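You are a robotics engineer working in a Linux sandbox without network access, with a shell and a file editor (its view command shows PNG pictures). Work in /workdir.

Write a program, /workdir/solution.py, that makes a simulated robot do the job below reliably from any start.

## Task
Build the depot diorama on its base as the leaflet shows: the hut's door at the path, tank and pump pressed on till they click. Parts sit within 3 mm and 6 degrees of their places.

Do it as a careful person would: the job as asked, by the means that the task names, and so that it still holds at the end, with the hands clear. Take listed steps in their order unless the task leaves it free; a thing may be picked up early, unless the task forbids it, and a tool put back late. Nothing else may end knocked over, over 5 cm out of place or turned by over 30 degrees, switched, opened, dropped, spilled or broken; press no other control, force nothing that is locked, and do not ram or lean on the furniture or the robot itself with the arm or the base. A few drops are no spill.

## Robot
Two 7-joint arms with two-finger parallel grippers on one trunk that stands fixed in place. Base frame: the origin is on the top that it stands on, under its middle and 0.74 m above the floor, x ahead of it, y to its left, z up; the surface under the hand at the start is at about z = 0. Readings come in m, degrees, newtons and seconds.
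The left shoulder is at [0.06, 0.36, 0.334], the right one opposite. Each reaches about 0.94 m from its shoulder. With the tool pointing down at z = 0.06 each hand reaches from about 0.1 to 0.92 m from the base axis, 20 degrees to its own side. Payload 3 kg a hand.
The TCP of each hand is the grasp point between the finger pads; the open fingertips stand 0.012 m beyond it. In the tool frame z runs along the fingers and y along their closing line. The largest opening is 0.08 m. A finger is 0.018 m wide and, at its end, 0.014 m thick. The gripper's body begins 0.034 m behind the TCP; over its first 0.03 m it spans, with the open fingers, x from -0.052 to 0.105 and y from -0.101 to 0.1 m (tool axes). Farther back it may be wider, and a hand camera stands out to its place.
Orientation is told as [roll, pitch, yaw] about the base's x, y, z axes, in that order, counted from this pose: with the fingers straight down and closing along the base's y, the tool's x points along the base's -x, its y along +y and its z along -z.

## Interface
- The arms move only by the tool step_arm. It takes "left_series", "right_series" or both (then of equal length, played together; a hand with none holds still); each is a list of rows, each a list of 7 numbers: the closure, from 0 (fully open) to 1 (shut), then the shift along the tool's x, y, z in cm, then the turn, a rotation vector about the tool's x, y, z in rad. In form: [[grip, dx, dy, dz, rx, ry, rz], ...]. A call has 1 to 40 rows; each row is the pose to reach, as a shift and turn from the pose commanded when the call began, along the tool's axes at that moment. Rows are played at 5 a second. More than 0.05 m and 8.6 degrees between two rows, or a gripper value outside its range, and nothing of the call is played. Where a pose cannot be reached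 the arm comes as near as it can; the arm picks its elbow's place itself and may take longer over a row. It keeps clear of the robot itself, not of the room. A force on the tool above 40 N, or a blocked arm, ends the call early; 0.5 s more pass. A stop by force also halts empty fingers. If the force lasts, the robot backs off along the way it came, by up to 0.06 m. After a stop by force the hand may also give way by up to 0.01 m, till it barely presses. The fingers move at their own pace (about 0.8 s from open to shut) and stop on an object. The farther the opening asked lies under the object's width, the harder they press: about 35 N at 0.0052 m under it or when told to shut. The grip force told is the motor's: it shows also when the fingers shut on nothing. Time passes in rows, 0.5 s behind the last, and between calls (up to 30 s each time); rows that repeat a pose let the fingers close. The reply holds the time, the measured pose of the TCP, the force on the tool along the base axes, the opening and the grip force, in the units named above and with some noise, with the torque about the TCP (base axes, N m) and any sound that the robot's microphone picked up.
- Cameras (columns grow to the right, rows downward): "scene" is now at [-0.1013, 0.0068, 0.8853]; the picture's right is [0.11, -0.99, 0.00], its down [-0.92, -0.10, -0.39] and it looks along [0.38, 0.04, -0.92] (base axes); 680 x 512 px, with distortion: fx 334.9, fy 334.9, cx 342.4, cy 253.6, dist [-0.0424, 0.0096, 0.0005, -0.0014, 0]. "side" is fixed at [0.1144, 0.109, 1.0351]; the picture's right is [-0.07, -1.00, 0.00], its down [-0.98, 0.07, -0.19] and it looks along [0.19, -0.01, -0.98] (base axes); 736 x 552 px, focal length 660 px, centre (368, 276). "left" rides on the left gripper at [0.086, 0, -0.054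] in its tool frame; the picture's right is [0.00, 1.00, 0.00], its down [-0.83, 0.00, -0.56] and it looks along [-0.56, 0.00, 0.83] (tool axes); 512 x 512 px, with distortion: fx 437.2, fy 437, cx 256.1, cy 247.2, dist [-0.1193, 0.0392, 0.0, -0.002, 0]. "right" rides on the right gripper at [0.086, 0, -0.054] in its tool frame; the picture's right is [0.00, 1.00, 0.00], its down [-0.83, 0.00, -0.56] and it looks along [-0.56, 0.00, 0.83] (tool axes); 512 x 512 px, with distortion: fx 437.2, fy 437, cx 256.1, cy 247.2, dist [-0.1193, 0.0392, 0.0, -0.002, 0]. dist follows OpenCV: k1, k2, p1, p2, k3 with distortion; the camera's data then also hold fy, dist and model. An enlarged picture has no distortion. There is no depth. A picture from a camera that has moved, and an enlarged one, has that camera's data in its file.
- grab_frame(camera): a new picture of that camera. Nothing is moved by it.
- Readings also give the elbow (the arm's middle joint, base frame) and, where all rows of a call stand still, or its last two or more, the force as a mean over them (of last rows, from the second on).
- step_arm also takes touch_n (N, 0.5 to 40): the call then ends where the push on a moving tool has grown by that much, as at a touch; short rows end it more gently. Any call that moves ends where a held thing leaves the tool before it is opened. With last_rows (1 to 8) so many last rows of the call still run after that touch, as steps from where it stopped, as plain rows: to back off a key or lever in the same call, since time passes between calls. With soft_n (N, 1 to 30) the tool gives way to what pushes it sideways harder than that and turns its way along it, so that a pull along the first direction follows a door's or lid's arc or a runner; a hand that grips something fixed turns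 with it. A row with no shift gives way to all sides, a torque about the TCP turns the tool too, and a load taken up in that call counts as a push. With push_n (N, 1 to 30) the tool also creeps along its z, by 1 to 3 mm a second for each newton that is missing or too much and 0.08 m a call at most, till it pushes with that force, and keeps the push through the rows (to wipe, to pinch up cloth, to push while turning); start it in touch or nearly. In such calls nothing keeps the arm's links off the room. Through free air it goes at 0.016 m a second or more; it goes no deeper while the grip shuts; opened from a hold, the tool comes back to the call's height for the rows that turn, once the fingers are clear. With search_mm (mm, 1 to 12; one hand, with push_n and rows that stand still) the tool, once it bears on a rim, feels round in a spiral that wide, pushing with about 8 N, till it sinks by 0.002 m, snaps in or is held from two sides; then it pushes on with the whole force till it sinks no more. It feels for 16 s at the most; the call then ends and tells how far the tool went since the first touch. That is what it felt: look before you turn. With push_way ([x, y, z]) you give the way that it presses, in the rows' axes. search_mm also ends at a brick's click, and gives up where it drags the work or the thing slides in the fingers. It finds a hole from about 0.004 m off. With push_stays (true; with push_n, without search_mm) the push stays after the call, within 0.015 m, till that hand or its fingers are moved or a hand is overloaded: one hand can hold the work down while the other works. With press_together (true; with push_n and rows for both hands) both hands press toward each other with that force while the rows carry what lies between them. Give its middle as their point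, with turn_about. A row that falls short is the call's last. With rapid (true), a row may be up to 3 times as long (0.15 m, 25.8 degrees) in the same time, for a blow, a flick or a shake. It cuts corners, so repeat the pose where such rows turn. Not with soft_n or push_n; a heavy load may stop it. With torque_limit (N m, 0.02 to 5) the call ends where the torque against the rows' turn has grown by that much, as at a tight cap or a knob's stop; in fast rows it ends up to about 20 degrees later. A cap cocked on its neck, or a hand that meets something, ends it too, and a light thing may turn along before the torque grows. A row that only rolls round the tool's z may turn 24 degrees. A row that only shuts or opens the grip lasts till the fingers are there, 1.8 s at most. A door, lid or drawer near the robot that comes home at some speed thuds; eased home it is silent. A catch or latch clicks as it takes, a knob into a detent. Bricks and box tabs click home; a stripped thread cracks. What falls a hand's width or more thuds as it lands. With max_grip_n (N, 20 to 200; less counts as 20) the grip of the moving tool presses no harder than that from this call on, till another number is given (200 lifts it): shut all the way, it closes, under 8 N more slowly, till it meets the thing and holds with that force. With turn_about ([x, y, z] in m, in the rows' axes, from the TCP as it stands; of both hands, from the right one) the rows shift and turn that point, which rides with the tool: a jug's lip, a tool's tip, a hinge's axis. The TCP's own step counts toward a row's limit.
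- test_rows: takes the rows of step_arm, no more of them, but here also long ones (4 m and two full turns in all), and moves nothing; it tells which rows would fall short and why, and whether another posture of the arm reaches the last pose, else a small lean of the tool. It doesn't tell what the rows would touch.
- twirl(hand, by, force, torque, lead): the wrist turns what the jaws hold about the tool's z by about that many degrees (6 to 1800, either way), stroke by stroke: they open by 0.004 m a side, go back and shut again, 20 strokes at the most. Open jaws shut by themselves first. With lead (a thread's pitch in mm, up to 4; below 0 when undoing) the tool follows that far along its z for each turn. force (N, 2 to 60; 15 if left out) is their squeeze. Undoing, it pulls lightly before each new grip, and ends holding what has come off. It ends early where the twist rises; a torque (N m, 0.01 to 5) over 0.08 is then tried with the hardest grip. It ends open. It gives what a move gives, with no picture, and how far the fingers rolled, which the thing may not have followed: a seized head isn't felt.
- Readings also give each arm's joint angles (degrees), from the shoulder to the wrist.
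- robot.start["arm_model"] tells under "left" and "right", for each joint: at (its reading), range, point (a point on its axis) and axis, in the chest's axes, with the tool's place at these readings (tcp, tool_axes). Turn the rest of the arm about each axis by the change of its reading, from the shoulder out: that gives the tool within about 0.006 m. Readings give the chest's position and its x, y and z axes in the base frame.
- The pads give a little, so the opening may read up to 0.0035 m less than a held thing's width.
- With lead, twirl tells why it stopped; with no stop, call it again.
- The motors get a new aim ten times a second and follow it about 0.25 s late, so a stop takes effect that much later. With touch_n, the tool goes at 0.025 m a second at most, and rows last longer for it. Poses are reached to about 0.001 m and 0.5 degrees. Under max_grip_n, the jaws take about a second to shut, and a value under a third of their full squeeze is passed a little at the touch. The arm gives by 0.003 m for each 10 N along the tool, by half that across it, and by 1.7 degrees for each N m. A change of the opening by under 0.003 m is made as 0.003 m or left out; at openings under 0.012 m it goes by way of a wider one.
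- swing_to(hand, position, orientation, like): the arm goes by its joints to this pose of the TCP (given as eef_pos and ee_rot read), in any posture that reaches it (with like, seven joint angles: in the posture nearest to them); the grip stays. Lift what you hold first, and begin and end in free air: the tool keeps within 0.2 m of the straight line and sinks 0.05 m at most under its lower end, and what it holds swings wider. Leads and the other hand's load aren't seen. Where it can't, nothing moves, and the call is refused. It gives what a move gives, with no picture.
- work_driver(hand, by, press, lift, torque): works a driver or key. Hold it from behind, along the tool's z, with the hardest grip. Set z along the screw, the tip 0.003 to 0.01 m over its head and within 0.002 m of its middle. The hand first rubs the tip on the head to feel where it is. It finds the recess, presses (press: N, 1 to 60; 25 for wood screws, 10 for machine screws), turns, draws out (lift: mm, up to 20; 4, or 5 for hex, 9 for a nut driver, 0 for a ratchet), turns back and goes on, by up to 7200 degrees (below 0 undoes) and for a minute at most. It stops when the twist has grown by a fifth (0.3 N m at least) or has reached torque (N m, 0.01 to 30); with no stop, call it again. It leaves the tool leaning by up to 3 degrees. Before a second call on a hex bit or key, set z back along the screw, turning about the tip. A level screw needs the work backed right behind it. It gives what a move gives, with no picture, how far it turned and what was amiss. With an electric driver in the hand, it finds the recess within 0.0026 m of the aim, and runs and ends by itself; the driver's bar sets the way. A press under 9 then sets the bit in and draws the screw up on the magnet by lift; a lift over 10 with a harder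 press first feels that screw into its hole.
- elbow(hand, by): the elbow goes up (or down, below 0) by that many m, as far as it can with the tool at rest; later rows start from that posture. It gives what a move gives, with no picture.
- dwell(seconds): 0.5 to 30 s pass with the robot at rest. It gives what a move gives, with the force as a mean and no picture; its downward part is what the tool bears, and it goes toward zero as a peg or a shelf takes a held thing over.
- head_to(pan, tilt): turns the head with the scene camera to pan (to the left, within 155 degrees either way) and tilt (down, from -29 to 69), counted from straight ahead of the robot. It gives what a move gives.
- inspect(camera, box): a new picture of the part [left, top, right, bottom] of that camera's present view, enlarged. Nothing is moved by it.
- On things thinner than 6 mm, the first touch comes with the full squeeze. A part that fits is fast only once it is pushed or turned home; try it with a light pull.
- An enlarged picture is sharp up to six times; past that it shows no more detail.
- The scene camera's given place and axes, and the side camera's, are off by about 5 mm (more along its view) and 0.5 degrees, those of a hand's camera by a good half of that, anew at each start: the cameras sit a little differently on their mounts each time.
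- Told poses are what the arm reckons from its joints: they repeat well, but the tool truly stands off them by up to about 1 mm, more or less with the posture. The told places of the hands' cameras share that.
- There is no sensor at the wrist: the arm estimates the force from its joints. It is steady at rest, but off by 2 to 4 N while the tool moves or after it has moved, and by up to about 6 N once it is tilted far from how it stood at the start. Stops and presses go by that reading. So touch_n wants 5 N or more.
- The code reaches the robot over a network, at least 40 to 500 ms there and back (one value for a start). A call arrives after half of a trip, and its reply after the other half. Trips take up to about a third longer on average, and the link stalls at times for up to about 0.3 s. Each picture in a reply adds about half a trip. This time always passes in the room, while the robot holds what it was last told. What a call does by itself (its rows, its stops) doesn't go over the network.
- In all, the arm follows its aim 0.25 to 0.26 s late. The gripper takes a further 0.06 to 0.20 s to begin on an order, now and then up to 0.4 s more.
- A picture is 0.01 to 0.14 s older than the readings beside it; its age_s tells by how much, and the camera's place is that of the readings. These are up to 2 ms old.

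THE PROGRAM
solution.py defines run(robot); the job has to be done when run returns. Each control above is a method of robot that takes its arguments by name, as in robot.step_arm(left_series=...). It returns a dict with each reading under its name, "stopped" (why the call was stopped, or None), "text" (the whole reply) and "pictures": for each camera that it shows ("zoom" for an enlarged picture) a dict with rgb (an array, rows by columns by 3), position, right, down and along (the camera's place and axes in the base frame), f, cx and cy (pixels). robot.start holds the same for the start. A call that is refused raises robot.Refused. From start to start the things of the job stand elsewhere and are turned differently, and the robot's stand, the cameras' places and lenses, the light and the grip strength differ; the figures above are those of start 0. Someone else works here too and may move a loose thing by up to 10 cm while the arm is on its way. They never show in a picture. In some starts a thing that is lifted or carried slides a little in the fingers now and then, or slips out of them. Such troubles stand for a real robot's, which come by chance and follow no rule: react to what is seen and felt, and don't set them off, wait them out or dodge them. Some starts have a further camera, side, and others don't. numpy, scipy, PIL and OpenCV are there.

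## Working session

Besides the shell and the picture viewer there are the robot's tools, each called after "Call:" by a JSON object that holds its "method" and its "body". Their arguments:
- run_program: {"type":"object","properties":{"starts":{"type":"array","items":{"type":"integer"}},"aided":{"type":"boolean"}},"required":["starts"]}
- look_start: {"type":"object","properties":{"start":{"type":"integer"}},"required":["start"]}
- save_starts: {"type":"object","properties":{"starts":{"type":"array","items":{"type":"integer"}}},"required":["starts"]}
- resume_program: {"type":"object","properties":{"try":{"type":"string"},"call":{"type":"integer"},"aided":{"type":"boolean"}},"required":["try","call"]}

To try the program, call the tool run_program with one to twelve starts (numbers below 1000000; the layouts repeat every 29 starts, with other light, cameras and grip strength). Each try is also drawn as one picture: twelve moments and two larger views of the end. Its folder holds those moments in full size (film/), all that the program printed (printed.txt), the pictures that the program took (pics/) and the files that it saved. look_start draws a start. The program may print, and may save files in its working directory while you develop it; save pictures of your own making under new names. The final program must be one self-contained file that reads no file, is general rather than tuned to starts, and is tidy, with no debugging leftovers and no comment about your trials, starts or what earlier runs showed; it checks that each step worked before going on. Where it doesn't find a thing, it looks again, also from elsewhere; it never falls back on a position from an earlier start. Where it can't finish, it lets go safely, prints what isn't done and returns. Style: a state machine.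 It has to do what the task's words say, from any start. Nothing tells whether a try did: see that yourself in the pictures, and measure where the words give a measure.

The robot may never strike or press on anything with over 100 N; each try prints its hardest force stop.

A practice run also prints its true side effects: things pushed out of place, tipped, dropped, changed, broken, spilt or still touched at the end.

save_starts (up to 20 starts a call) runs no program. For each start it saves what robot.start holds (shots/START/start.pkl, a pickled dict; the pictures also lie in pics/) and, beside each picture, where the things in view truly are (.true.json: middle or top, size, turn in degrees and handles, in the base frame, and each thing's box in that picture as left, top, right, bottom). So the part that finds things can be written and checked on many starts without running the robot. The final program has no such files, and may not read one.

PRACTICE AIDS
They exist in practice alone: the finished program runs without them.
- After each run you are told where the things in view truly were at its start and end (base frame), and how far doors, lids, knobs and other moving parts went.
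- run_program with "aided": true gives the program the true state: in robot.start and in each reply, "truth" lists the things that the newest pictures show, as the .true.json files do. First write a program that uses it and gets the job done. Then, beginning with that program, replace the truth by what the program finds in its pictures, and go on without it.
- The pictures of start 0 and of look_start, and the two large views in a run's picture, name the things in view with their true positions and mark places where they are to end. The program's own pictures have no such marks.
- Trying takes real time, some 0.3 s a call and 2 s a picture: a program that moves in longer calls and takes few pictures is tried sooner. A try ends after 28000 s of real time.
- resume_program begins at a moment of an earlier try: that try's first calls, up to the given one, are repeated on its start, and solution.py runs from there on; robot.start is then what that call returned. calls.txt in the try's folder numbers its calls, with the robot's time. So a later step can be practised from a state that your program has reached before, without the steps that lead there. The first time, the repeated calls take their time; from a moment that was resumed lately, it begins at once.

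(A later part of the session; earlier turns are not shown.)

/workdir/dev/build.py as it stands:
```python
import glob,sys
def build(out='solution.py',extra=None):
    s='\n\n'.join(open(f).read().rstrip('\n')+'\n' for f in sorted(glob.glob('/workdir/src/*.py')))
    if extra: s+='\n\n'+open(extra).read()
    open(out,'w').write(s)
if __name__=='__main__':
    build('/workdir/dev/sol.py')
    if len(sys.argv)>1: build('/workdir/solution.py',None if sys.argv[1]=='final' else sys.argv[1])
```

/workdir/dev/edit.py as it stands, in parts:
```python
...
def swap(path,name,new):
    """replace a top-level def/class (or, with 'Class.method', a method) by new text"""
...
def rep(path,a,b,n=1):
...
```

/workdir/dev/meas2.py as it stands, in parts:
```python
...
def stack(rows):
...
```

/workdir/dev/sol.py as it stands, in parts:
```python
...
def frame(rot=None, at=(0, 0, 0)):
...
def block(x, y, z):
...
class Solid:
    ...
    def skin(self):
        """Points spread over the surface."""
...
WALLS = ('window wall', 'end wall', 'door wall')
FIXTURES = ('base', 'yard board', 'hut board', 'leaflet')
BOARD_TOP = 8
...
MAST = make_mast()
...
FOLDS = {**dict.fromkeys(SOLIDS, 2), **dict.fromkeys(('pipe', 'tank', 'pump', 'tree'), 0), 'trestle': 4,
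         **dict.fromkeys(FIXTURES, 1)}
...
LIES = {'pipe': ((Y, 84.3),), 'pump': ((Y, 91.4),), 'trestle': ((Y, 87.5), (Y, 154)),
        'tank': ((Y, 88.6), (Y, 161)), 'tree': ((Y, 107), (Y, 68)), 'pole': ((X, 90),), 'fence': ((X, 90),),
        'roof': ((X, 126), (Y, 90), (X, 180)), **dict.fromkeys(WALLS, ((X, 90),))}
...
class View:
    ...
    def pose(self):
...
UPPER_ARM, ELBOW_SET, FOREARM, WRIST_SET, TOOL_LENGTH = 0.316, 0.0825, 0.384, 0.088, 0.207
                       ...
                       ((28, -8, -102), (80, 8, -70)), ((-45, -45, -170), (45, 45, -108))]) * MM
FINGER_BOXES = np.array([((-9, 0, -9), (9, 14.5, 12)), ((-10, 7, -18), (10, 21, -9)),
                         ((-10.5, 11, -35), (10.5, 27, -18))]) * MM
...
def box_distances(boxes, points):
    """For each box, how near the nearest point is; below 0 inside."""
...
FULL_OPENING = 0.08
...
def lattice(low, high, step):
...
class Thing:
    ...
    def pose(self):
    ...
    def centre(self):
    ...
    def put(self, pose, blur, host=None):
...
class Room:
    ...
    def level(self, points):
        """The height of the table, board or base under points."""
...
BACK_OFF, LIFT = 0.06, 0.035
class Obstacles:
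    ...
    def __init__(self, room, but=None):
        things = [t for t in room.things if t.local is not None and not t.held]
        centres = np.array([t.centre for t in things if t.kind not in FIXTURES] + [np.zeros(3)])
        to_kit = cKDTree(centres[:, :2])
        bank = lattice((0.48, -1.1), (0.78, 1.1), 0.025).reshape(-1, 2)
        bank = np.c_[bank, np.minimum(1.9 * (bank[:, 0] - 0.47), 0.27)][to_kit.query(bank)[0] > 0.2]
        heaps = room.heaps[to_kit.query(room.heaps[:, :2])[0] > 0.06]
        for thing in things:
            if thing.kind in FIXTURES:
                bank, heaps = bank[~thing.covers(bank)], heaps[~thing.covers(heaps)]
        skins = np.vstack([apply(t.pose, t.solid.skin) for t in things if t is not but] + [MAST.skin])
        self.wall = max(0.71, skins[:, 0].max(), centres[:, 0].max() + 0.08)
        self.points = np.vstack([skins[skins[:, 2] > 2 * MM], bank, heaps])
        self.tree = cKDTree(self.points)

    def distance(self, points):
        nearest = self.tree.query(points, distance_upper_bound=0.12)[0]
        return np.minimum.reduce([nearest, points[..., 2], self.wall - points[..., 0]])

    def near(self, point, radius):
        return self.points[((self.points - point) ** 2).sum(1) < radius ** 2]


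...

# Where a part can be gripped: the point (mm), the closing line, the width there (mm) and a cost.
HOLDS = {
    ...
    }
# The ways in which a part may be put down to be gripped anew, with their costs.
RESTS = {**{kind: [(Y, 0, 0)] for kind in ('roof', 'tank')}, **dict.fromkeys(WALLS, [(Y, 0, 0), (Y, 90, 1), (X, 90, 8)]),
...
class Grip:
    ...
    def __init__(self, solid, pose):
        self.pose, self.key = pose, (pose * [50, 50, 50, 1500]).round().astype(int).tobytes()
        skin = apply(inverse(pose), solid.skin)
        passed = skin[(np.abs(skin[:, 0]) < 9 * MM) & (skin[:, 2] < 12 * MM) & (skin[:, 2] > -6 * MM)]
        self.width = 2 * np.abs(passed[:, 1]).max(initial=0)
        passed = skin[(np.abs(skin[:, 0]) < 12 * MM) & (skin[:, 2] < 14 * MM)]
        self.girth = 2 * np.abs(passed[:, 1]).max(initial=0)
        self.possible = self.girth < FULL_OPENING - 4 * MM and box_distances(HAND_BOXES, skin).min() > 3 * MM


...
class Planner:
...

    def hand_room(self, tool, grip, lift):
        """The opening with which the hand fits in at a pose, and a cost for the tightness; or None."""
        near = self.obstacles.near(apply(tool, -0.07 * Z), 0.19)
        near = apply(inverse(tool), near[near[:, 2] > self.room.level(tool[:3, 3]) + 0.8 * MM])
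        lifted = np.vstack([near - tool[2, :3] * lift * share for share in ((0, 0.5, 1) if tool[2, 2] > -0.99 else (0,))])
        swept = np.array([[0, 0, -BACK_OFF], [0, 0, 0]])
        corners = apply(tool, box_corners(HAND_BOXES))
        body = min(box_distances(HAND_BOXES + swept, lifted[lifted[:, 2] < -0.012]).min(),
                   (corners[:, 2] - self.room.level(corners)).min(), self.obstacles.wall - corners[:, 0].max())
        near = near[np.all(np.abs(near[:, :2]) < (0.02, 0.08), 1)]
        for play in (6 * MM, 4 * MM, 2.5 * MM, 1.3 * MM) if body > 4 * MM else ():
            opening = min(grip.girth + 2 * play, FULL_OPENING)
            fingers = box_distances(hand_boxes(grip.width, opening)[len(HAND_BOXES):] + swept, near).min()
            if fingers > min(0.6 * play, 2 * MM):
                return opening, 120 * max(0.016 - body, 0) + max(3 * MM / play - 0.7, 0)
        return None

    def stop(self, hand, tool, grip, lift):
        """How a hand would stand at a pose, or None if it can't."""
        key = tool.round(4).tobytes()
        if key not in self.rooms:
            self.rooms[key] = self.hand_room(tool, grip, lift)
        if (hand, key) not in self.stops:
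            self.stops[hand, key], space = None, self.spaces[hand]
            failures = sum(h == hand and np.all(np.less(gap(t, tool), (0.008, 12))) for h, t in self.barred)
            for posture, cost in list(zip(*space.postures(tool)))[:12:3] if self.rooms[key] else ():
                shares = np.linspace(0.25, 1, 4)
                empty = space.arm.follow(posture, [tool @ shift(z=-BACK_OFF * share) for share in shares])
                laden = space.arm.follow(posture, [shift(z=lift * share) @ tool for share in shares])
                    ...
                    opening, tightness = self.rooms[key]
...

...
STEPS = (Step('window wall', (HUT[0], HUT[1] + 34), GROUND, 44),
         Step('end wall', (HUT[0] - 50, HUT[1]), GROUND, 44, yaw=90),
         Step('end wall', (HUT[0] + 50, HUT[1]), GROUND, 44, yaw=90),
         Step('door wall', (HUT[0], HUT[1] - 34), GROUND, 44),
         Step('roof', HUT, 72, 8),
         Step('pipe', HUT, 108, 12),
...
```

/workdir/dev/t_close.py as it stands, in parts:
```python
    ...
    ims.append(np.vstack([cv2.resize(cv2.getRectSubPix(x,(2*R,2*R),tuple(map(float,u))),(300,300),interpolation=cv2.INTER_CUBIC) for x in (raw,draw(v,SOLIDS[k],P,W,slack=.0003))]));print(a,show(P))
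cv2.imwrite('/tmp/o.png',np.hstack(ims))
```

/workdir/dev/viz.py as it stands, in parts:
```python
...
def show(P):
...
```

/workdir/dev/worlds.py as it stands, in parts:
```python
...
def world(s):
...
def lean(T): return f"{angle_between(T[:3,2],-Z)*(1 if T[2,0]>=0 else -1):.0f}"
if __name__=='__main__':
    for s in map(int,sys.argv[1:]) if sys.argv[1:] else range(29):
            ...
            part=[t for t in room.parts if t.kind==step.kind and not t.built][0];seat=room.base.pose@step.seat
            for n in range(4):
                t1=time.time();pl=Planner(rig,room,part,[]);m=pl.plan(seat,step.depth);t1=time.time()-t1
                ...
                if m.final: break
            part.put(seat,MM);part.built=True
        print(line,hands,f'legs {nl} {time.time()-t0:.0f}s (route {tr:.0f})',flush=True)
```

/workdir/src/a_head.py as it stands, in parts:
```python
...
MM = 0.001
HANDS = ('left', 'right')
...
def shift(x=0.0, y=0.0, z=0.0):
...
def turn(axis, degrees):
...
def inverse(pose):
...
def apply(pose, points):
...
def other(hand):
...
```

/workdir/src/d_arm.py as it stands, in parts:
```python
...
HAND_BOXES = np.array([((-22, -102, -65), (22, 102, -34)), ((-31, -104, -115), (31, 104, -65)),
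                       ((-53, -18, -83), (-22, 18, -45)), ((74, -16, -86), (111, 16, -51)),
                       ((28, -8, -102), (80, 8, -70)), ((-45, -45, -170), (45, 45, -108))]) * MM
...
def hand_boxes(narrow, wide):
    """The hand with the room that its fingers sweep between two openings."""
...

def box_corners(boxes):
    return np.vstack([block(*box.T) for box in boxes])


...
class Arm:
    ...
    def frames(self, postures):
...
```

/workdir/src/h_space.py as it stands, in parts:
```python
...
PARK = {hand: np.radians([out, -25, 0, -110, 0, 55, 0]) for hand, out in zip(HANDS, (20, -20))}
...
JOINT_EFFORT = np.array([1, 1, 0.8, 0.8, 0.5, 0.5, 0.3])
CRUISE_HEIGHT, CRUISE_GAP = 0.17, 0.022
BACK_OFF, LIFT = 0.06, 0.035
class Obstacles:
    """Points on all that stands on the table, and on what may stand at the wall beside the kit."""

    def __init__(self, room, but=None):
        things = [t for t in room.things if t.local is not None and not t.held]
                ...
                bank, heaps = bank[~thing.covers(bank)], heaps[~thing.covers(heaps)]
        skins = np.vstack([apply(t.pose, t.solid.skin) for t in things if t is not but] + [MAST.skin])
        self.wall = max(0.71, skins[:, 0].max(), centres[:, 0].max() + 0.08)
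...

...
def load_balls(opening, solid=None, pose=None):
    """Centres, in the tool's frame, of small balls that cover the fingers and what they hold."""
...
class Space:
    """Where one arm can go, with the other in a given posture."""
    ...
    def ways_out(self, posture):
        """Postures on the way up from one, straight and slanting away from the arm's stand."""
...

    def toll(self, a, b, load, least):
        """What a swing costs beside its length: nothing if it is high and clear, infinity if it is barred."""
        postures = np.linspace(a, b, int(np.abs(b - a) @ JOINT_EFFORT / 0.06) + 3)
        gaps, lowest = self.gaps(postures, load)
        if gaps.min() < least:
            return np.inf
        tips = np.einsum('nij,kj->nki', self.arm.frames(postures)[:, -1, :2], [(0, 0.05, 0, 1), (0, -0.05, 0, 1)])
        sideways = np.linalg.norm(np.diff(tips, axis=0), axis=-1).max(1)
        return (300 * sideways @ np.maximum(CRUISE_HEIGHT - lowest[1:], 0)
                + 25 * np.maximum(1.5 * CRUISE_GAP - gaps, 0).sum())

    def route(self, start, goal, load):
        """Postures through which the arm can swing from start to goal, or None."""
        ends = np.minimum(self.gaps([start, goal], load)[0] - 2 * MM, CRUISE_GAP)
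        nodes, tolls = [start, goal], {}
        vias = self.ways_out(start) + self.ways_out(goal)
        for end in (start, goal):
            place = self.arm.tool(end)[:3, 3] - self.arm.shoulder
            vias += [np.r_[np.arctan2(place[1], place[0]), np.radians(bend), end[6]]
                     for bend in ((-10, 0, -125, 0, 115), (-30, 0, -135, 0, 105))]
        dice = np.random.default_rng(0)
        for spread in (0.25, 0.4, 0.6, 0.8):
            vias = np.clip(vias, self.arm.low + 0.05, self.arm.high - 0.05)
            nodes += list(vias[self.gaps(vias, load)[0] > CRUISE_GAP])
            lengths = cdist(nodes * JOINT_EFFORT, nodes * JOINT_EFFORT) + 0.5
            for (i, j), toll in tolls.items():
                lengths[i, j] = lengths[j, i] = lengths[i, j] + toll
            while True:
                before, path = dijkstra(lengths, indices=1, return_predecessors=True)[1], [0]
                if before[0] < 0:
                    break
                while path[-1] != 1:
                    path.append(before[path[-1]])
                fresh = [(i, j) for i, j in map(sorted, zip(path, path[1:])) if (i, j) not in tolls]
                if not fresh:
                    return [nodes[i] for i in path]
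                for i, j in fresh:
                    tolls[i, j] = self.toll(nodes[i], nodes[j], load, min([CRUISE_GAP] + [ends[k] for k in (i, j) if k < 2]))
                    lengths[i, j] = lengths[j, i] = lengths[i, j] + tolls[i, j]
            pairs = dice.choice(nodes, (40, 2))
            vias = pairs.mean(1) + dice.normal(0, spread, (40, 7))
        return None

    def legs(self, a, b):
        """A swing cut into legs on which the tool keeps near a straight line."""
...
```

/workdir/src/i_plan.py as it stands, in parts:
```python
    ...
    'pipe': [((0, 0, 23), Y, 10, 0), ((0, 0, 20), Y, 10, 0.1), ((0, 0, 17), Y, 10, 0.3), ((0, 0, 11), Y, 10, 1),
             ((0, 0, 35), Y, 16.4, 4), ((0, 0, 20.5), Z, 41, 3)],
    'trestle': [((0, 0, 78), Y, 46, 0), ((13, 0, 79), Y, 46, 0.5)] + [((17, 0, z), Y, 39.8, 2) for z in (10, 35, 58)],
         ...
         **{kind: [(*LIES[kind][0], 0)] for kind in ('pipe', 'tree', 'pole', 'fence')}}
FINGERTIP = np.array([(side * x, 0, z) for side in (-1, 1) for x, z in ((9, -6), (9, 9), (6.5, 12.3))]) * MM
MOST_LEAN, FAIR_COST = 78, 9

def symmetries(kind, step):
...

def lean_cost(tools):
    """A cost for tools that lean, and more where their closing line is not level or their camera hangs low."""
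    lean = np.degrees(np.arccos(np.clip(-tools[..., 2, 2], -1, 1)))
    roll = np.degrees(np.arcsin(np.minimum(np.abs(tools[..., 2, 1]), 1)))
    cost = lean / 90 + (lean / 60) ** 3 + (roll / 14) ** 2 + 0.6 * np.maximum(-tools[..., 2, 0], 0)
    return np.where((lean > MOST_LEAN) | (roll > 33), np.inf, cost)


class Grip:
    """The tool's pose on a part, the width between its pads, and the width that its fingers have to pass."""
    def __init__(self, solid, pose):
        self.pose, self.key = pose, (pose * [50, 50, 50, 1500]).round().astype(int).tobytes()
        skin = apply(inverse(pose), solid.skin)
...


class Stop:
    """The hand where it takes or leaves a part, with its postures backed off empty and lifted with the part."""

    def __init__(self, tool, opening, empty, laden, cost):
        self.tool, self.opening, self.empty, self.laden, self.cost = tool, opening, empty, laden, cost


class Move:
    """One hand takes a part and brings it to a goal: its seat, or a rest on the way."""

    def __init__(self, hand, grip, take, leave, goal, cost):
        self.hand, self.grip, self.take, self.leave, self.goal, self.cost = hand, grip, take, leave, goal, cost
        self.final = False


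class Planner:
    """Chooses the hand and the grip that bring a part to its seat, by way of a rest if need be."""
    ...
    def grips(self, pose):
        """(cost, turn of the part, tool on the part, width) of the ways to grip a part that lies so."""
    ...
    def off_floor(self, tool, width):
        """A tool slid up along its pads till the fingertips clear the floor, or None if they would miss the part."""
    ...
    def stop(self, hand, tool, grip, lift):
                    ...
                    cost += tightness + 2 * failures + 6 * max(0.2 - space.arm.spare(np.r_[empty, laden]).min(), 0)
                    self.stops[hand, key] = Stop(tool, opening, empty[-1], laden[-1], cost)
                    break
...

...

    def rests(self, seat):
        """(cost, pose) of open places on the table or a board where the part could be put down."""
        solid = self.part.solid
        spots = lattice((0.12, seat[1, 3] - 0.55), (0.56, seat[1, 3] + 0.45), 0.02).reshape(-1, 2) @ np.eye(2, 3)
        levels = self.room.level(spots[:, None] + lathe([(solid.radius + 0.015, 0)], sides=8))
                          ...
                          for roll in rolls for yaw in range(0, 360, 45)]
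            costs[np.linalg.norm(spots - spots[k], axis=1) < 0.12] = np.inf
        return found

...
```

```bash
cd /workdir
cat > dev/tmp.py <<'EOF'
from edit import *
F='src/h_space.py'
rep(F,"    def __init__(self, room, but=None):","    def __init__(self, room, but=None, more=()):")
rep(F,"if t is not but] + [MAST.skin])","if t is not but] + [MAST.skin, *more])")
swap(F,'Space.toll','''
    def toll(self, a, b, load, least):
        """What a swing costs beside its length: nothing if it is high and clear, infinity if it is barred."""
        postures = np.linspace(a, b, int(np.abs(b - a) @ JOINT_EFFORT / 0.07) + 3)
        if self.gaps(postures[2::5], load)[0].min() < least:
            return np.inf
        gaps, lowest = self.gaps(postures, load)
        sideways = np.linalg.norm(np.diff(self.track(postures), axis=0), axis=1)
        return np.inf if gaps.min() < least else (LOW_TOLL * sideways @ np.maximum(CRUISE_HEIGHT - lowest[1:], 0)
                                                  + 10 * np.maximum(1.5 * CRUISE_GAP - gaps, 0).sum())

    def track(self, postures):
        """Coordinates in which a step is as long as the hand's sideways sweep."""
        tools = self.arm.frames(postures)[:, -1]
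        return np.c_[tools[:, :2, 3], 0.05 * tools[:, :2, 1]]

    def estimates(self, nodes, load):
        """The lengths of the swings between postures, and the tolls that their ends let expect."""
        track, low = self.track(nodes), CRUISE_HEIGHT - self.gaps(nodes, load)[1]
        under = np.mean([np.maximum(share * low + (1 - share) * low[:, None], 0) for share in np.arange(0.05, 1, 0.1)], 0)
        return cdist(nodes * JOINT_EFFORT, nodes * JOINT_EFFORT) + 0.5, LOW_TOLL * cdist(track, track) * under
''')
swap(F,'Space.route','''
    def route(self, start, goal, load):
        """Postures through which the arm can swing from start to goal, or None."""
        least = dict(enumerate(np.minimum(self.gaps([start, goal], load)[0] - 3 * MM, CRUISE_GAP)))
        nodes, tolls, dice = np.array([start, goal]), {}, np.random.default_rng(0)
        vias = self.ways_out(start) + self.ways_out(goal)
        for end in (start, goal):
            place = self.arm.tool(end)[:3, 3] - self.arm.shoulder
            vias += [np.r_[np.arctan2(place[1], place[0]), np.radians(bend), end[6]]
                     for bend in ((-10, 0, -125, 0, 115), (-30, 0, -135, 0, 105))]
            vias += [end + np.radians([0, -lift, 0, stretch, 0, 0, 0]) for lift, stretch in ((12, 0), (25, 0), (8, 12), (15, 25))]
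        for spread in (0.2, 0.3, 0.5, 0.7):
            vias = np.clip(vias, self.arm.low + 0.05, self.arm.high - 0.05)
            nodes = np.vstack([nodes, vias[self.gaps(vias, load)[0] > CRUISE_GAP]])
            lengths, expected = self.estimates(nodes, load)
            for _ in range(150):
                costs = lengths + 1.2 * expected + 0.3
                for (i, j), toll in tolls.items():
                    costs[i, j] = costs[j, i] = lengths[i, j] + toll
                before, path = dijkstra(costs, indices=1, return_predecessors=True)[1], [0]
                if before[0] < 0:
                    break
                while path[-1] != 1:
                    path.append(before[path[-1]])
                fresh = [(i, j) for i, j in map(sorted, zip(path, path[1:])) if (i, j) not in tolls]
                if not fresh:
                    return nodes[path]
                for i, j in fresh:
                    tolls[i, j] = self.toll(nodes[i], nodes[j], load, min(least.get(k, CRUISE_GAP) for k in (i, j)))
            vias = dice.choice(nodes, (40, 2)).mean(1) + dice.normal(0, spread, (40, 7))
        return None
''')
rep(F,"CRUISE_HEIGHT, CRUISE_GAP = 0.17, 0.022","CRUISE_HEIGHT, CRUISE_GAP, LOW_TOLL = 0.17, 0.022, 250")
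F='src/i_plan.py'
swap(F,'lean_cost','''
def lean_cost(tools):
    """A cost for tools that lean; near the table also for a slanting closing line and a camera that hangs low."""
    lean = np.degrees(np.arccos(np.clip(-tools[..., 2, 2], -1, 1)))
    roll = np.degrees(np.arcsin(np.minimum(np.abs(tools[..., 2, 1]), 1)))
    low = lean / 90 + (lean / 60) ** 3 + (roll / 14) ** 2 + 0.6 * np.maximum(-tools[..., 2, 0], 0)
    return np.where(tools[..., 2, 3] > ALOFT, np.where(lean > 115, np.inf, (lean / 90) ** 2),
                    np.where((lean > 78) | (roll > 33), np.inf, low))
''')
rep(F,"MOST_LEAN, FAIR_COST = 78, 9","MEETING, ALOFT, FAIR_COST = (0.38, 0, 0.3), 0.2, 4.5")
rep(F,"((0, 0, 35), Y, 16.4, 4)","((0, 0, 35), Y, 16.4, 0.7)")
s=open(F).read();a=s.index("RESTS = ");b=s.index("FINGERTIP =")
open(F,'w').write(s[:a]+'''RESTS = {kind: [(*lies[0], 1)] * (kind not in ('roof', 'tank')) + [(Y, 0, 0)] * (kind in ('roof', 'tank', 'pump', 'trestle'))
         for kind, lies in LIES.items()}
'''+s[b:])
swap(F,'Stop','''
class Stop:
    """The hand where it takes or leaves a part, with its postures there, backed off empty, and lifted with the part."""

    def __init__(self, tool, opening, postures, cost):
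        self.tool, self.opening, self.cost = tool, opening, cost
        self.posture, self.empty, self.laden = postures
''')
swap(F,'Move','''
class Move:
    """One hand takes a part and brings it to a goal: its seat, the other hand, or a rest on the table."""

    def __init__(self, hand, grip, take, leave, goal, cost):
        self.hand, self.grip, self.take, self.leave, self.goal, self.cost = hand, grip, take, leave, goal, cost
        self.purpose = None
''')
swap(F,'Planner.__init__','''
    def __init__(self, rig, room, part, step, barred, offer=None):
        """barred lists (hand, tool) that have failed; offer is the move by which a hand holds the part out."""
        self.rig, self.room, self.part, self.step, self.barred = rig, room, part, step, barred
        self.rooms, self.stops = {}, {}
        if offer is None:
            self.obstacles = Obstacles(room, part)
            self.spaces = {hand: Space(rig, hand, self.obstacles, PARK[other(hand)]) for hand in HANDS}
        else:
            self.obstacles = Obstacles(room, part, [apply(offer.leave.tool, hand_skin(offer.grip.width, offer.leave.opening))])
            self.spaces = {other(offer.hand): Space(rig, other(offer.hand), self.obstacles, offer.leave.posture)}
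''')
rep(F,"Stop(tool, opening, empty[-1], laden[-1], cost)","Stop(tool, opening, (posture, empty[-1], laden[-1]), cost)")
swap(F,'Planner.best_leave','''
    def best_leave(self, hand, grip, goals, bound=np.inf):
        """(cost, stop, goal) of the cheapest of the goals that a hand can reach with a grip."""
        best = bound, None, None
        tools = goals.poses @ grip.pose
        costs = lean_cost(tools) + goals.costs
        for k in np.argsort(costs, kind='stable')[:40]:
            stop = self.stop(hand, tools[k], grip, goals.lift) if costs[k] + 0.25 < best[0] else None
            if stop and costs[k] + stop.cost < best[0]:
                best = costs[k] + stop.cost, stop, goals.poses[k]
        return best
''')
swap(F,'Planner.best_move','''
    def best_move(self, pose, goals, bound=20.0, hands=HANDS):
        """The cheapest move of the part from a pose to one of the goals, or None."""
        options = [(cost + (lean_cost(goals.poses @ grip) + goals.costs).min(initial=np.inf), cost, copy, grip, width)
                   for cost, copy, grip, width in self.grips(pose)]
        best = None
        for least, cost, copy, grip, width in sorted(options, key=lambda option: option[0]):
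            if least + 0.6 >= bound:
                break
            tool = self.off_floor(pose @ copy @ grip, width)
            grip = None if tool is None else Grip(self.part.solid, inverse(pose @ copy) @ tool)
            if grip is None or not grip.possible or abs(grip.width - width) > 1.3 * MM:
                continue
            for hand in self.spaces.keys() & hands:
                take = self.stop(hand, tool, grip, LIFT)
                if take and least + take.cost + 0.25 < bound:
                    more, leave, goal = self.best_leave(hand, grip, goals, bound - cost - take.cost)
                    if leave:
                        bound = cost + take.cost + more
                        best = Move(goals.purpose, hand, grip, take, leave, goal, bound)
        return best
''')
rep(F,'''    def __init__(self, hand, grip, take, leave, goal, cost):
        self.hand, self.grip, self.take, self.leave, self.goal, self.cost = hand, grip, take, leave, goal, cost
        self.purpose = None
''','''    def __init__(self, purpose, hand, grip, take, leave, goal, cost):
        self.purpose, self.hand, self.grip, self.cost = purpose, hand, grip, cost
        self.take, self.leave, self.goal = take, leave, goal


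class Goals:
    """Poses that a part may be brought to for one purpose, their costs, and from how high it is lowered there."""

    def __init__(self, purpose, lift, choices):
        self.purpose, self.lift = purpose, lift
        self.costs = np.array([cost for cost, _ in choices], float)
        self.poses = np.reshape([pose for _, pose in choices], (-1, 4, 4))

    def strike(self, pose):
        self.costs[np.all(self.poses == pose, (1, 2))] = np.inf
''')
rep(F,'''    def rests(self, seat):
        """(cost, pose) of open places''','''    def rests(self):
        """Open places''')
rep(F,'''        solid = self.part.solid
        spots = lattice((0.12, seat[1, 3] - 0.55), (0.56, seat[1, 3] + 0.45), 0.02)''','''        solid, middle = self.part.solid, self.room.base.centre[1]
        spots = lattice((0.12, middle - 0.55), (0.56, middle + 0.45), 0.02)''')
rep(F,'''            costs[np.linalg.norm(spots - spots[k], axis=1) < 0.12] = np.inf
        return found''','''            costs[np.linalg.norm(spots - spots[k], axis=1) < 0.12] = np.inf
        return Goals('rest', LIFT, found)''')
swap(F,'Planner.seats','''
    def seats(self):
        """The part on its seat in each turn that looks alike, and short of it for a grip that leaves no room."""
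        seat, depth = self.room.base.pose @ self.step.seat, self.step.depth
        return Goals('seat', depth + LIFT, [(cost, shift(z=depth * short) @ seat @ copy)
                                            for short, cost in ((0, 0), (0.25, 2), (0.5, 3))
                                            for copy in symmetries(self.part.kind, 30)])

    def offers(self, giver):
        """The part in the air between the arms, with its top toward the hand that is to take it."""
        lean = X if giver == 'left' else -X
        return Goals('offer', LIFT, [((tilt / 90) ** 2, shift(*MEETING) @ turn(lean, tilt) @ turn(Z, yaw) @ shift(*-self.part.solid.centre))
                                     for tilt in (15, 45, 75) for yaw in range(0, 360, 90 if FOLDS[self.part.kind] else 45)])
''')
swap(F,'Planner.plan','''
    def handover(self, pose, bound):
        """The cheapest move that holds the part out so that the other hand can seat it, or None."""
        best = None
        for giver in HANDS:
            offers, taker = self.offers(giver), self.rig.arms[other(giver)]
            near = np.linalg.norm(self.seats().poses[0, :2, 3] - taker.shoulder[:2]) < 0.85
            for _ in range(3 * near):
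                move = self.best_move(pose, offers, bound - 1, [giver])
                if move is None:
                    break
                after = Planner(self.rig, self.room, self.part, self.step, self.barred, move)
                then = after.best_move(move.goal, self.seats(), bound - move.cost)
                if then:
                    best, bound = move, move.cost + then.cost
                    break
                offers.strike(move.goal)
        return best

    def onward(self, pose):
        """The move that seats the part from a pose, or hands it over if that is easier; or None."""
        direct = self.best_move(pose, self.seats(), 2.5 * FAIR_COST)
        if len(self.spaces) < 2 or (direct and direct.cost < FAIR_COST):
            return direct
        return self.handover(pose, direct.cost if direct else 4 * FAIR_COST) or direct

    def plan(self):
        """The next move for the part, or None."""
        move, first = self.onward(self.part.pose), None
        if move or len(self.spaces) < 2:
            return move
        rests = self.rests()
        for _ in range(3):
            move = self.best_move(self.part.pose, rests, 30.0)
            if move is None or self.onward(move.goal):
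                return move or first
            first = first or move
            rests.strike(move.goal)
        return first
''')
rep(F,"self.pose, self.key = pose, (pose * [50, 50, 50, 1500]).round().astype(int).tobytes()","self.pose = pose")
rep(F,"for hand in self.spaces.keys() & hands:","for hand in sorted(self.spaces.keys() & hands):")
F='src/d_arm.py'
rep(F,"def box_corners(",'''def hand_skin(narrow, wide):
    """Points all over the hand's boxes, closer together on the fingers."""
    points = []
    for k, (low, high) in enumerate(hand_boxes(narrow, wide)):
        counts = ((high - low) / (0.008 if k < len(HAND_BOXES) else 0.003)).astype(int) + 2
        grid = np.stack(np.meshgrid(*map(np.linspace, low, high, counts)), -1).reshape(-1, 3)
        points.append(grid[((grid == low) | (grid == high)).any(1)])
    return np.vstack(points)


def box_corners(''')
F='dev/worlds.py'
s=open(F).read();a=s.index("            for n in range(4):");b=s.index("            part.put(seat")
open(F,'w').write(s[:a]+'''            offer=None
            for n in range(4):
                t1=time.time();pl=Planner(rig,room,part,step,[],offer);m=pl.plan();t1=time.time()-t1
                if m is None: line+=f' {step.kind} NONE';break
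                hands+=m.hand[0]
                if m.cost>3.5 or m.purpose!='seat' or t1>8 or n: line+=f' {step.kind[:5]}{dict(seat="",rest="*",offer=">")[m.purpose]} {m.cost:.1f} {lean(m.take.tool)}/{lean(m.leave.tool)} w{m.grip.width*1000:.0f}{f" {t1:.0f}s" if t1>8 else ""};'
                t1=time.time();rival=offer.leave.posture if offer else PARK[other(m.hand)];full=Space(rig,m.hand,Obstacles(room),rival);at[other(m.hand)]=PARK[other(m.hand)]
                sp=Space(rig,m.hand,Obstacles(room,part),PARK[other(m.hand)])
                jobs=[(full,at[m.hand],m.take.empty,load_balls(m.take.opening)),(sp,m.take.laden,m.leave.laden,load_balls(m.grip.width,part.solid,inverse(m.grip.pose)))]
                if offer: jobs.append((Space(rig,offer.hand,Obstacles(room),m.take.posture),offer.leave.empty,PARK[offer.hand],load_balls(.03)))
                for k,(S,a,b,l) in enumerate(jobs):
                    r=S.route(a,b,l)
                    if r is None: line+=f' NOROUTE({step.kind},{k})'
                    else: nl+=sum(len(S.legs(p,q)) for p,q in zip(r,r[1:]))
                at[m.hand]=m.leave.empty;tr+=time.time()-t1
                part.put(m.goal,MM);offer=m if m.purpose=='offer' else None
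                if m.purpose=='seat': break
'''+s[b:])
EOF
python3 dev/tmp.py && python3 dev/build.py && timeout 550 python3 -m cProfile -o /tmp/prof dev/worlds.py 0 1 2; python3 -c "
import pstats;pstats.Stats('/tmp/prof').sort_stats('cumtime').print_stats(22)" | tail -26 | cut -c1-120
```

```text
0: pipe NONE pump 8.9 -34/60 w19 16s; NOROUTE(pump,0) NOROUTE(pump,1) fence 4.0 30/30 w5; llrrrrlllrrr legs 70 30s (route 7)
1: end w 5.4 30/30 w5; pipe 4.6 -10/75 w17 16s; pump* 1.5 1/1 w17 77s; pump 7.6 46/-45 w19 28s; llllllrrlrrrrr legs 110 144s (route 9)
2: windo 3.7 0/0 w5; pipe> 5.5 5/47 w41 19s; pipe 9.6 90/45 w10; pump* 2.8 1/1 w17 39s; pump 6.2 46/-45 w19 20s; llllllrrllrrrrr legs 97 96s (route 7)

   ncalls  tottime  percall  cumtime  percall filename:lineno(function)
    415/1    0.002    0.000  271.623  271.623 {built-in method builtins.exec}
        1    0.011    0.011  271.623  271.623 dev/worlds.py:1(<module>)
       42    0.001    0.000  247.086    5.883 /workdir/dev/sol.py:1682(plan)
       45    0.007    0.000  246.621    5.480 /workdir/dev/sol.py:1675(onward)
      174    1.286    0.007  246.180    1.415 /workdir/dev/sol.py:1603(best_move)
    65085    0.358    0.000  201.883    0.003 /workdir/dev/sol.py:1573(stop)
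    50568   12.624    0.000  173.995    0.003 /workdir/dev/sol.py:1556(hand_room)
       12    0.048    0.004  166.865   13.905 /workdir/dev/sol.py:1657(handover)
  2517044  128.848    0.000  128.848    0.000 {method 'reduce' of 'numpy.ufunc' objects}
   140717   32.321    0.000  127.417    0.001 /workdir/dev/sol.py:709(box_distances)
   580252    0.224    0.000   67.795    0.000 {method 'max' of 'numpy.ndarray' objects}
     1329    0.043    0.000   55.662    0.042 /workdir/dev/sol.py:1592(best_leave)
   222858    0.131    0.000   55.167    0.000 {method 'sum' of 'numpy.ndarray' objects}
    50568   15.570    0.000   44.162    0.001 /workdir/dev/sol.py:1320(near)
     6383    0.351    0.000   34.864    0.005 /workdir/dev/sol.py:1341(gaps)
     6383   30.865    0.005   31.059    0.005 /workdir/dev/sol.py:1316(distance)
    71745    1.826    0.000   28.032    0.000 /workdir/dev/sol.py:1484(__init__)
       83    0.093    0.001   21.878    0.264 /workdir/dev/sol.py:1403(route)
     1223    0.025    0.000   16.084    0.013 /workdir/dev/sol.py:1382(toll)
     2472    0.091    0.000   13.832    0.006 /workdir/dev/sol.py:1357(postures)
```

```bash
cd /workdir && cat > dev/tmp.py <<'EOF'
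from edit import *
F='src/d_arm.py'
swap(F,'box_distances','''
def box_gap(boxes, points, most=0.02):
    """How near the points come to the boxes, up to a most."""
    x, y, z = points.T
    low, high = boxes[:, 0].min(0) - most, boxes[:, 1].max(0) + most
    points = points[(x > low[0]) & (x < high[0]) & (y > low[1]) & (y < high[1]) & (z < high[2])]
    squares = sum(np.maximum(np.maximum(boxes[:, 0, k, None] - p, p - boxes[:, 1, k, None]), 0) ** 2
                  for k, p in enumerate(points.T))
    return np.sqrt(squares.min(initial=most ** 2))
''')
swap(F,'box_corners','')
rep(F,"FINGER_BOXES = np","HAND_CORNERS = np.vstack([block(*box.T) for box in HAND_BOXES])\nFINGER_BOXES = np")
F='src/h_space.py'
rep(F,'''        skins = np.vstack([apply(t.pose, t.solid.skin) for t in things if t is not but] + [MAST.skin, *more])
''','''        skins = np.vstack([apply(t.pose, t.solid.skin[(t.solid.skin[:, 2] > 0.011) | (t.kind not in FIXTURES)])
                           for t in things if t is not but] + [MAST.skin, *more])
''')
rep(F,'''        self.points = np.vstack([skins[skins[:, 2] > 2 * MM], bank, heaps])
        self.tree = cKDTree(self.points)
''','''        self.points = np.vstack([skins, bank, heaps])
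        self.tree = cKDTree(self.points, 32, compact_nodes=False, balanced_tree=False)
''')
rep(F,"points[..., 2], self.wall","points[..., 2] - BOARD_TOP * MM, self.wall")
rep(F,"self.points[((self.points - point) ** 2).sum(1) < radius ** 2]","self.points[cdist([point], self.points)[0] < radius]")
F='src/i_plan.py'
s=open(F).read();a=s.index("# Where a part can be gripped");b=s.index("# The ways in which a part may")
open(F,'w').write(s[:a]+'''NEVER = np.inf
# Where a part can be gripped: point (mm), closing line, width (mm), and the costs to seat it and to offer it so.
HOLDS = {
    **{kind: [((0, 0, 42), Y, 5, 0, NEVER), ((0, 0, 49), Y, 5, 0.4, NEVER), ((half - 18, 0, 46), Y, 5, 1.5, NEVER),
              ((half - 8, 0, 40), Y, 5, NEVER, 0), ((half - 11, 0, 28), Z, 56, NEVER, 1)]
       for kind, half in zip(WALLS, (47, 31, 47))},
    'roof': [((0, 0, 40), Y, 22, 0, NEVER), ((0, 0, 41.5), X, 22, 0.2, NEVER), ((0, 0, -2), Y, 61, NEVER, 1)],
    'pipe': [((0, 0, 23), Y, 10, 0, NEVER), ((0, 0, 20), Y, 10, 0.1, NEVER), ((0, 0, 17), Y, 10, 0.3, NEVER),
             ((0, 0, 11), Y, 10, NEVER, 0), ((0, 0, 4), Y, 10, NEVER, 1), ((0, 0, 35), Y, 16.4, 0.7, NEVER),
             ((0, 0, 20.5), Z, 41, NEVER, NEVER)],
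    'trestle': [((0, 0, 78), Y, 46, 0, NEVER), ((13, 0, 79), Y, 46, 0.5, NEVER), ((17, 0, 55), Y, 39.8, 3, 1),
                ((17, 0, 35), Y, 39.8, NEVER, 0), ((17, 0, 12), Y, 39.8, NEVER, 0.3)],
    'tank': [((0, 0, 21), Y, 45, 0, NEVER), ((0, 0, 31), Y, 46, 0.6, NEVER), ((0, 0, 6), Y, 45, NEVER, 0)],
    'pump': [((0, 0, 21), Y, 17.3, 0, NEVER), ((0, 0, 15), Y, 17.3, 0.3, 0), ((0, 0, 31), Y, 18.8, 0.3, NEVER),
             ((0, 0, 37), Y, 18.8, 0.8, NEVER), ((0, 0, 46), Y, 15.6, NEVER, NEVER), ((0, 0, 3), Y, 20.4, NEVER, 0.5),
             ((0, 0, 25.5), Z, 51, NEVER, NEVER)],
    'tree': [((0, 0, 97), Y, 21.6, 0, NEVER), ((0, 0, 34), Y, 9.8, 0.5, 0), ((0, 0, 84), Y, 27.7, 1, NEVER)],
    'pole': [((0, 0, 119), Y, 7, 0, NEVER), ((0, 0, 100), Y, 7.2, 0.5, NEVER), ((0, 0, 70), Y, 7.4, 0.3, 0)],
    'fence': [((0, 0, 37), Y, 4.8, 0, NEVER), ((0, 0, 42), Y, 4.8, 0.3, NEVER), ((12, 0, 38), Y, 4.8, 0.5, NEVER),
              ((28, 0, 40), Y, 6, 1.5, 0), ((0, 0, 31), X, 70, 2, 0.5)],
}
'''+s[b:])
rep(F,'''                    np.where((lean > 78) | (roll > 33), np.inf, low))''','''                    np.where((lean > 82) | (roll > 33) | (lowest < 4 * MM), np.inf, low))''')
rep(F,'''    low = lean / 90''','''    lowest = (tools[..., 2, :3] @ HAND_CORNERS.T).min(-1) + tools[..., 2, 3]
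    low = lean / 90''')
rep(F,"box_distances(HAND_BOXES, skin).min()","box_gap(HAND_BOXES, skin)")
swap(F,'Planner.grips','''
    def grips(self, pose, goals):
        """(least cost of the move, cost, turn of the part, tool on it, width) of the ways to grip a part that lies so."""
        copies, found = symmetries(self.part.kind, 15), []
        for point, line, width, to_seat, to_offer in HOLDS[self.part.kind]:
            cost = {'seat': to_seat, 'offer': to_offer, 'rest': min(to_seat, to_offer, 2)}[goals.purpose]
            along = X if line is Z else -Z
            square = frame(np.c_[np.cross(line, along), line, along])
            flips = () if cost is NEVER else (0, 180) if point[0] or line is Z else (0,)
            for tilt, flip in itertools.product(np.arange(-180, 180, 7.5), flips):
                grip = shift(*np.multiply(point, MM)) @ turn(line, tilt) @ square @ turn(Z, flip) @ shift(z=-3 * MM)
                costs = cost + lean_cost(pose @ copies @ grip)
                later = (lean_cost(goals.poses @ grip) + goals.costs).min(initial=np.inf)
                found += [(c + later, c, copy, grip, width * MM) for c, copy in zip(costs, copies) if c + later < np.inf]
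        return sorted(found, key=lambda option: option[0])
''')
swap(F,'Planner.hand_room','''
    def hand_room(self, tool, grip, lift):
        """The opening with which the hand fits in at a pose, and a cost for the tightness; or None."""
        corners = apply(tool, HAND_CORNERS)
        body = min((corners[:, 2] - self.room.level(corners)).min(), self.obstacles.wall - corners[:, 0].max())
        if body < 4 * MM:
            return None
        near = self.obstacles.near(apply(tool, -0.07 * Z), 0.17)
        near = apply(inverse(tool), near[near[:, 2] > self.room.level(tool[:3, 3]) + 0.8 * MM])
        swept = np.array([[0, 0, -BACK_OFF], [0, 0, 0]])
        for share in (0, 0.5, 1) if tool[2, 2] > -0.99 else (0,):
            body = body > 4 * MM and min(body, box_gap(HAND_BOXES + swept, near - tool[2, :3] * lift * share))
        for play in (6 * MM, 4 * MM, 2.5 * MM, 1.3 * MM) if body > 4 * MM else ():
            opening = min(grip.girth + 2 * play, FULL_OPENING)
            if box_gap(hand_boxes(grip.width, opening)[len(HAND_BOXES):] + swept, near, 3 * MM) > min(0.6 * play, 2 * MM):
                return opening, 120 * max(0.016 - body, 0) + max(3 * MM / play - 0.7, 0)
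        return None
''')
rep(F,'''        key = tool.round(4).tobytes()
        if key not in self.rooms:''','''        key = tool.round(4).tobytes()
        if np.linalg.norm(apply(tool, -TOOL_LENGTH * Z) - self.rig.arms[hand].shoulder) > 0.8:
            return None
        if key not in self.rooms:''')
rep(F,'''        options = [(cost + (lean_cost(goals.poses @ grip) + goals.costs).min(initial=np.inf), cost, copy, grip, width)
                   for cost, copy, grip, width in self.grips(pose)]
''','')
rep(F,"in sorted(options, key=lambda option: option[0]):","in self.grips(pose, goals)[:600]:")
EOF
python3 dev/tmp.py && python3 dev/build.py && timeout 550 python3 -m cProfile -o /tmp/prof dev/worlds.py 0 1 2; python3 -c "
import pstats;pstats.Stats('/tmp/prof').sort_stats('cumtime').print_stats('sol.py',12)" | tail -14 | cut -c1-100
```

```text
0: pipe NONE pump 9.4 -28/67 w19; NOROUTE(pump,0) llrrrrlllrrr legs 80 8s (route 3)
1: end w 3.6 -8/-8 w5; pipe 4.3 -18/67 w17; pump> 1.2 1/-15 w18; pump 4.3 75/-0 w19; llllllrrlrrrrr legs 101 15s (route 2)
2: pipe* 4.0 5/6 w41; pipe 3.3 39/-45 w17; pump> 2.2 1/-45 w18; pump 3.7 -45/0 w19; lllllrlrlrlrrrr legs 104 9s (route 1)
       42    0.000    0.000   26.132    0.622 /workdir/dev/sol.py:1690(plan)
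       63    0.062    0.001   26.032    0.413 /workdir/dev/sol.py:1613(best_move)
       43    0.000    0.000   25.817    0.600 /workdir/dev/sol.py:1683(onward)
    14404    0.160    0.000   23.404    0.002 /workdir/dev/sol.py:1581(stop)
     8313    1.051    0.000   14.283    0.002 /workdir/dev/sol.py:800(follow)
     1394    0.018    0.000    8.945    0.006 /workdir/dev/sol.py:1602(best_leave)
    99839    4.150    0.000    8.300    0.000 /workdir/dev/sol.py:743(frames)
     7665    0.346    0.000    6.903    0.001 /workdir/dev/sol.py:1340(gaps)
       84    0.141    0.002    5.298    0.063 /workdir/dev/sol.py:1402(route)
     2785    0.084    0.000    4.865    0.002 /workdir/dev/sol.py:1356(postures)
     8028    0.788    0.000    4.524    0.001 /workdir/dev/sol.py:1564(hand_room)
        5    0.000    0.000    3.972    0.794 /workdir/dev/sol.py:1665(handover)
```

```bash
cd /workdir && cat > dev/why.py <<'EOF'
from worlds import *
import collections
def why(pl,pose,goals):
    C=collections.Counter();G=pl.grips(pose,goals)
    for least,cost,copy,grip,width in G[:600]:
        tool=pl.off_floor(pose@copy@grip,width);tag=f'w{width*1000:.0f}z{apply(grip,.003*Z)[2]*1000:.0f}'
        if tool is None: C[tag,'floor']+=1;continue
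        g=Grip(pl.part.solid,inverse(pose@copy)@tool)
        if not g.possible: C[tag,'self']+=1;continue
        if abs(g.width-width)>1.3*MM: C[tag,'width']+=1;continue
        if not pl.hand_room(tool,g,LIFT): C[tag,'room']+=1;continue
        for h in pl.spaces:
            C[tag,h[0]+('arm' if not pl.stop(h,tool,g,LIFT) else 'leave' if not pl.best_leave(h,g,goals)[1] else 'OK')]+=1
    out={}
    for (t,r),n in C.items(): out.setdefault(t,[]).append(f'{r} {n}')
    print(goals.purpose,len(G),np.isfinite(goals.costs).sum(),'; '.join(t+': '+','.join(v) for t,v in out.items()))
def top(room,centre,R=.16,extra=()):
    im=np.full((400,400,3),255,np.uint8);P=Obstacles(room).points;P=P[np.argsort(P[:,2])]
    for t in room.floors: cv2.polylines(im,[((centre[1::-1]-apply(t.pose,t.solid.high*[[1,1,0],[1,-1,0],[-1,-1,0],[-1,1,0]])[:,1::-1])/R*200+200).astype(np.int32)],True,(0,0,0))
    col=cv2.applyColorMap(np.clip(P[:,2]/.15*255,0,255).astype(np.uint8),cv2.COLORMAP_JET).reshape(-1,3)
    for p,c in zip(((centre[1::-1]-P[:,1::-1])/R*200+200).astype(int),col): cv2.circle(im,tuple(map(int,p)),1,tuple(map(int,c)),-1)
    for y in(.36,-.36): cv2.circle(im,tuple(map(int,(centre[1::-1]-(y,.06))/R*200+200)),int(.076/R*200),(0,0,0))
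    return im
if __name__=='__main__':
    ims=[]
    for a in sys.argv[1:]:
        s,k=a.split(':');rig,room=world(int(s))
        for step in STEPS:
            part=[t for t in room.parts if t.kind==step.kind and not t.built][0]
            if step.kind==k or k==str(STEPS.index(step)): break
            part.put(room.base.pose@step.seat,MM);part.built=True
        pl=Planner(rig,room,part,step,[]);print(a,show(part.pose))
        for g in (pl.seats(),pl.offers('left' if part.centre[1]>.1 else 'right'),pl.rests()): why(pl,part.pose,g)
        ims.append(top(room,part.centre))
    cv2.imwrite('/tmp/o.png',np.hstack(ims))
EOF
python3 dev/why.py 0:pipe 0:pump 2:pipe
```

```text
0:pipe [ 500.69 -196.79    4.19] rpy[  0.  71. 120.]
seat 137 36 w10z23: width 19,floor 11,room 4; w10z20: width 2,room 21,floor 11; w10z17: room 18,floor 14; w16z35: room 25,floor 12
offer 94 24 w10z11: room 46,larm 2,rarm 2,floor 2; w10z4: room 18,larm 2,rarm 2,floor 24
rest 495 128 w10z23: room 8,width 30,floor 11; w10z11: room 39,larm 2,rarm 2,floor 2; w10z20: room 32,width 2,floor 13; w10z17: room 26,floor 17; w16z35: room 34,floor 16; w10z4: room 15,larm 2,rarm 2,floor 22; w41z20: floor 224
0:pump [  69.74 -109.83   10.38] rpy[180.  89.  14.]
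seat 29 36 w17z21: room 7; w19z31: room 6,lOK 1,rOK 1,lleave 1,rarm 1; w17z15: width 4,room 2; w19z37: room 6,lOK 1,rOK 1,lleave 1,rarm 1
offer 100 24 w17z15: room 39,width 11; w20z3: room 50
rest 780 160 w17z21: room 49,width 1; w17z15: room 39,width 11; w19z31: room 46,lOK 4,rarm 2,rOK 2; w20z3: room 50; w19z37: room 43,larm 2,rOK 3,lOK 3,rarm 2; w16z46: width 13,room 2; w51z26: larm 148,rOK 40,room 169,lOK 20,rarm 124,rleave 4
2:pipe [255.64 258.87   5.28] rpy[  0.  85. 140.]
seat 76 36 w10z23: width 2,room 6,floor 12; w10z20: room 8,floor 12; w10z17: room 8,floor 8; w16z35: room 8,floor 12
offer 86 24 w10z11: room 19,floor 24; w10z4: room 19,floor 24
rest 597 128 w10z23: room 12,width 7,floor 28; w10z11: room 19,floor 24; w10z20: room 19,floor 28; w10z17: room 19,floor 24; w16z35: room 19,floor 28; w10z4: room 18,floor 24; w41z20: room 220,lOK 108,rOK 108
```

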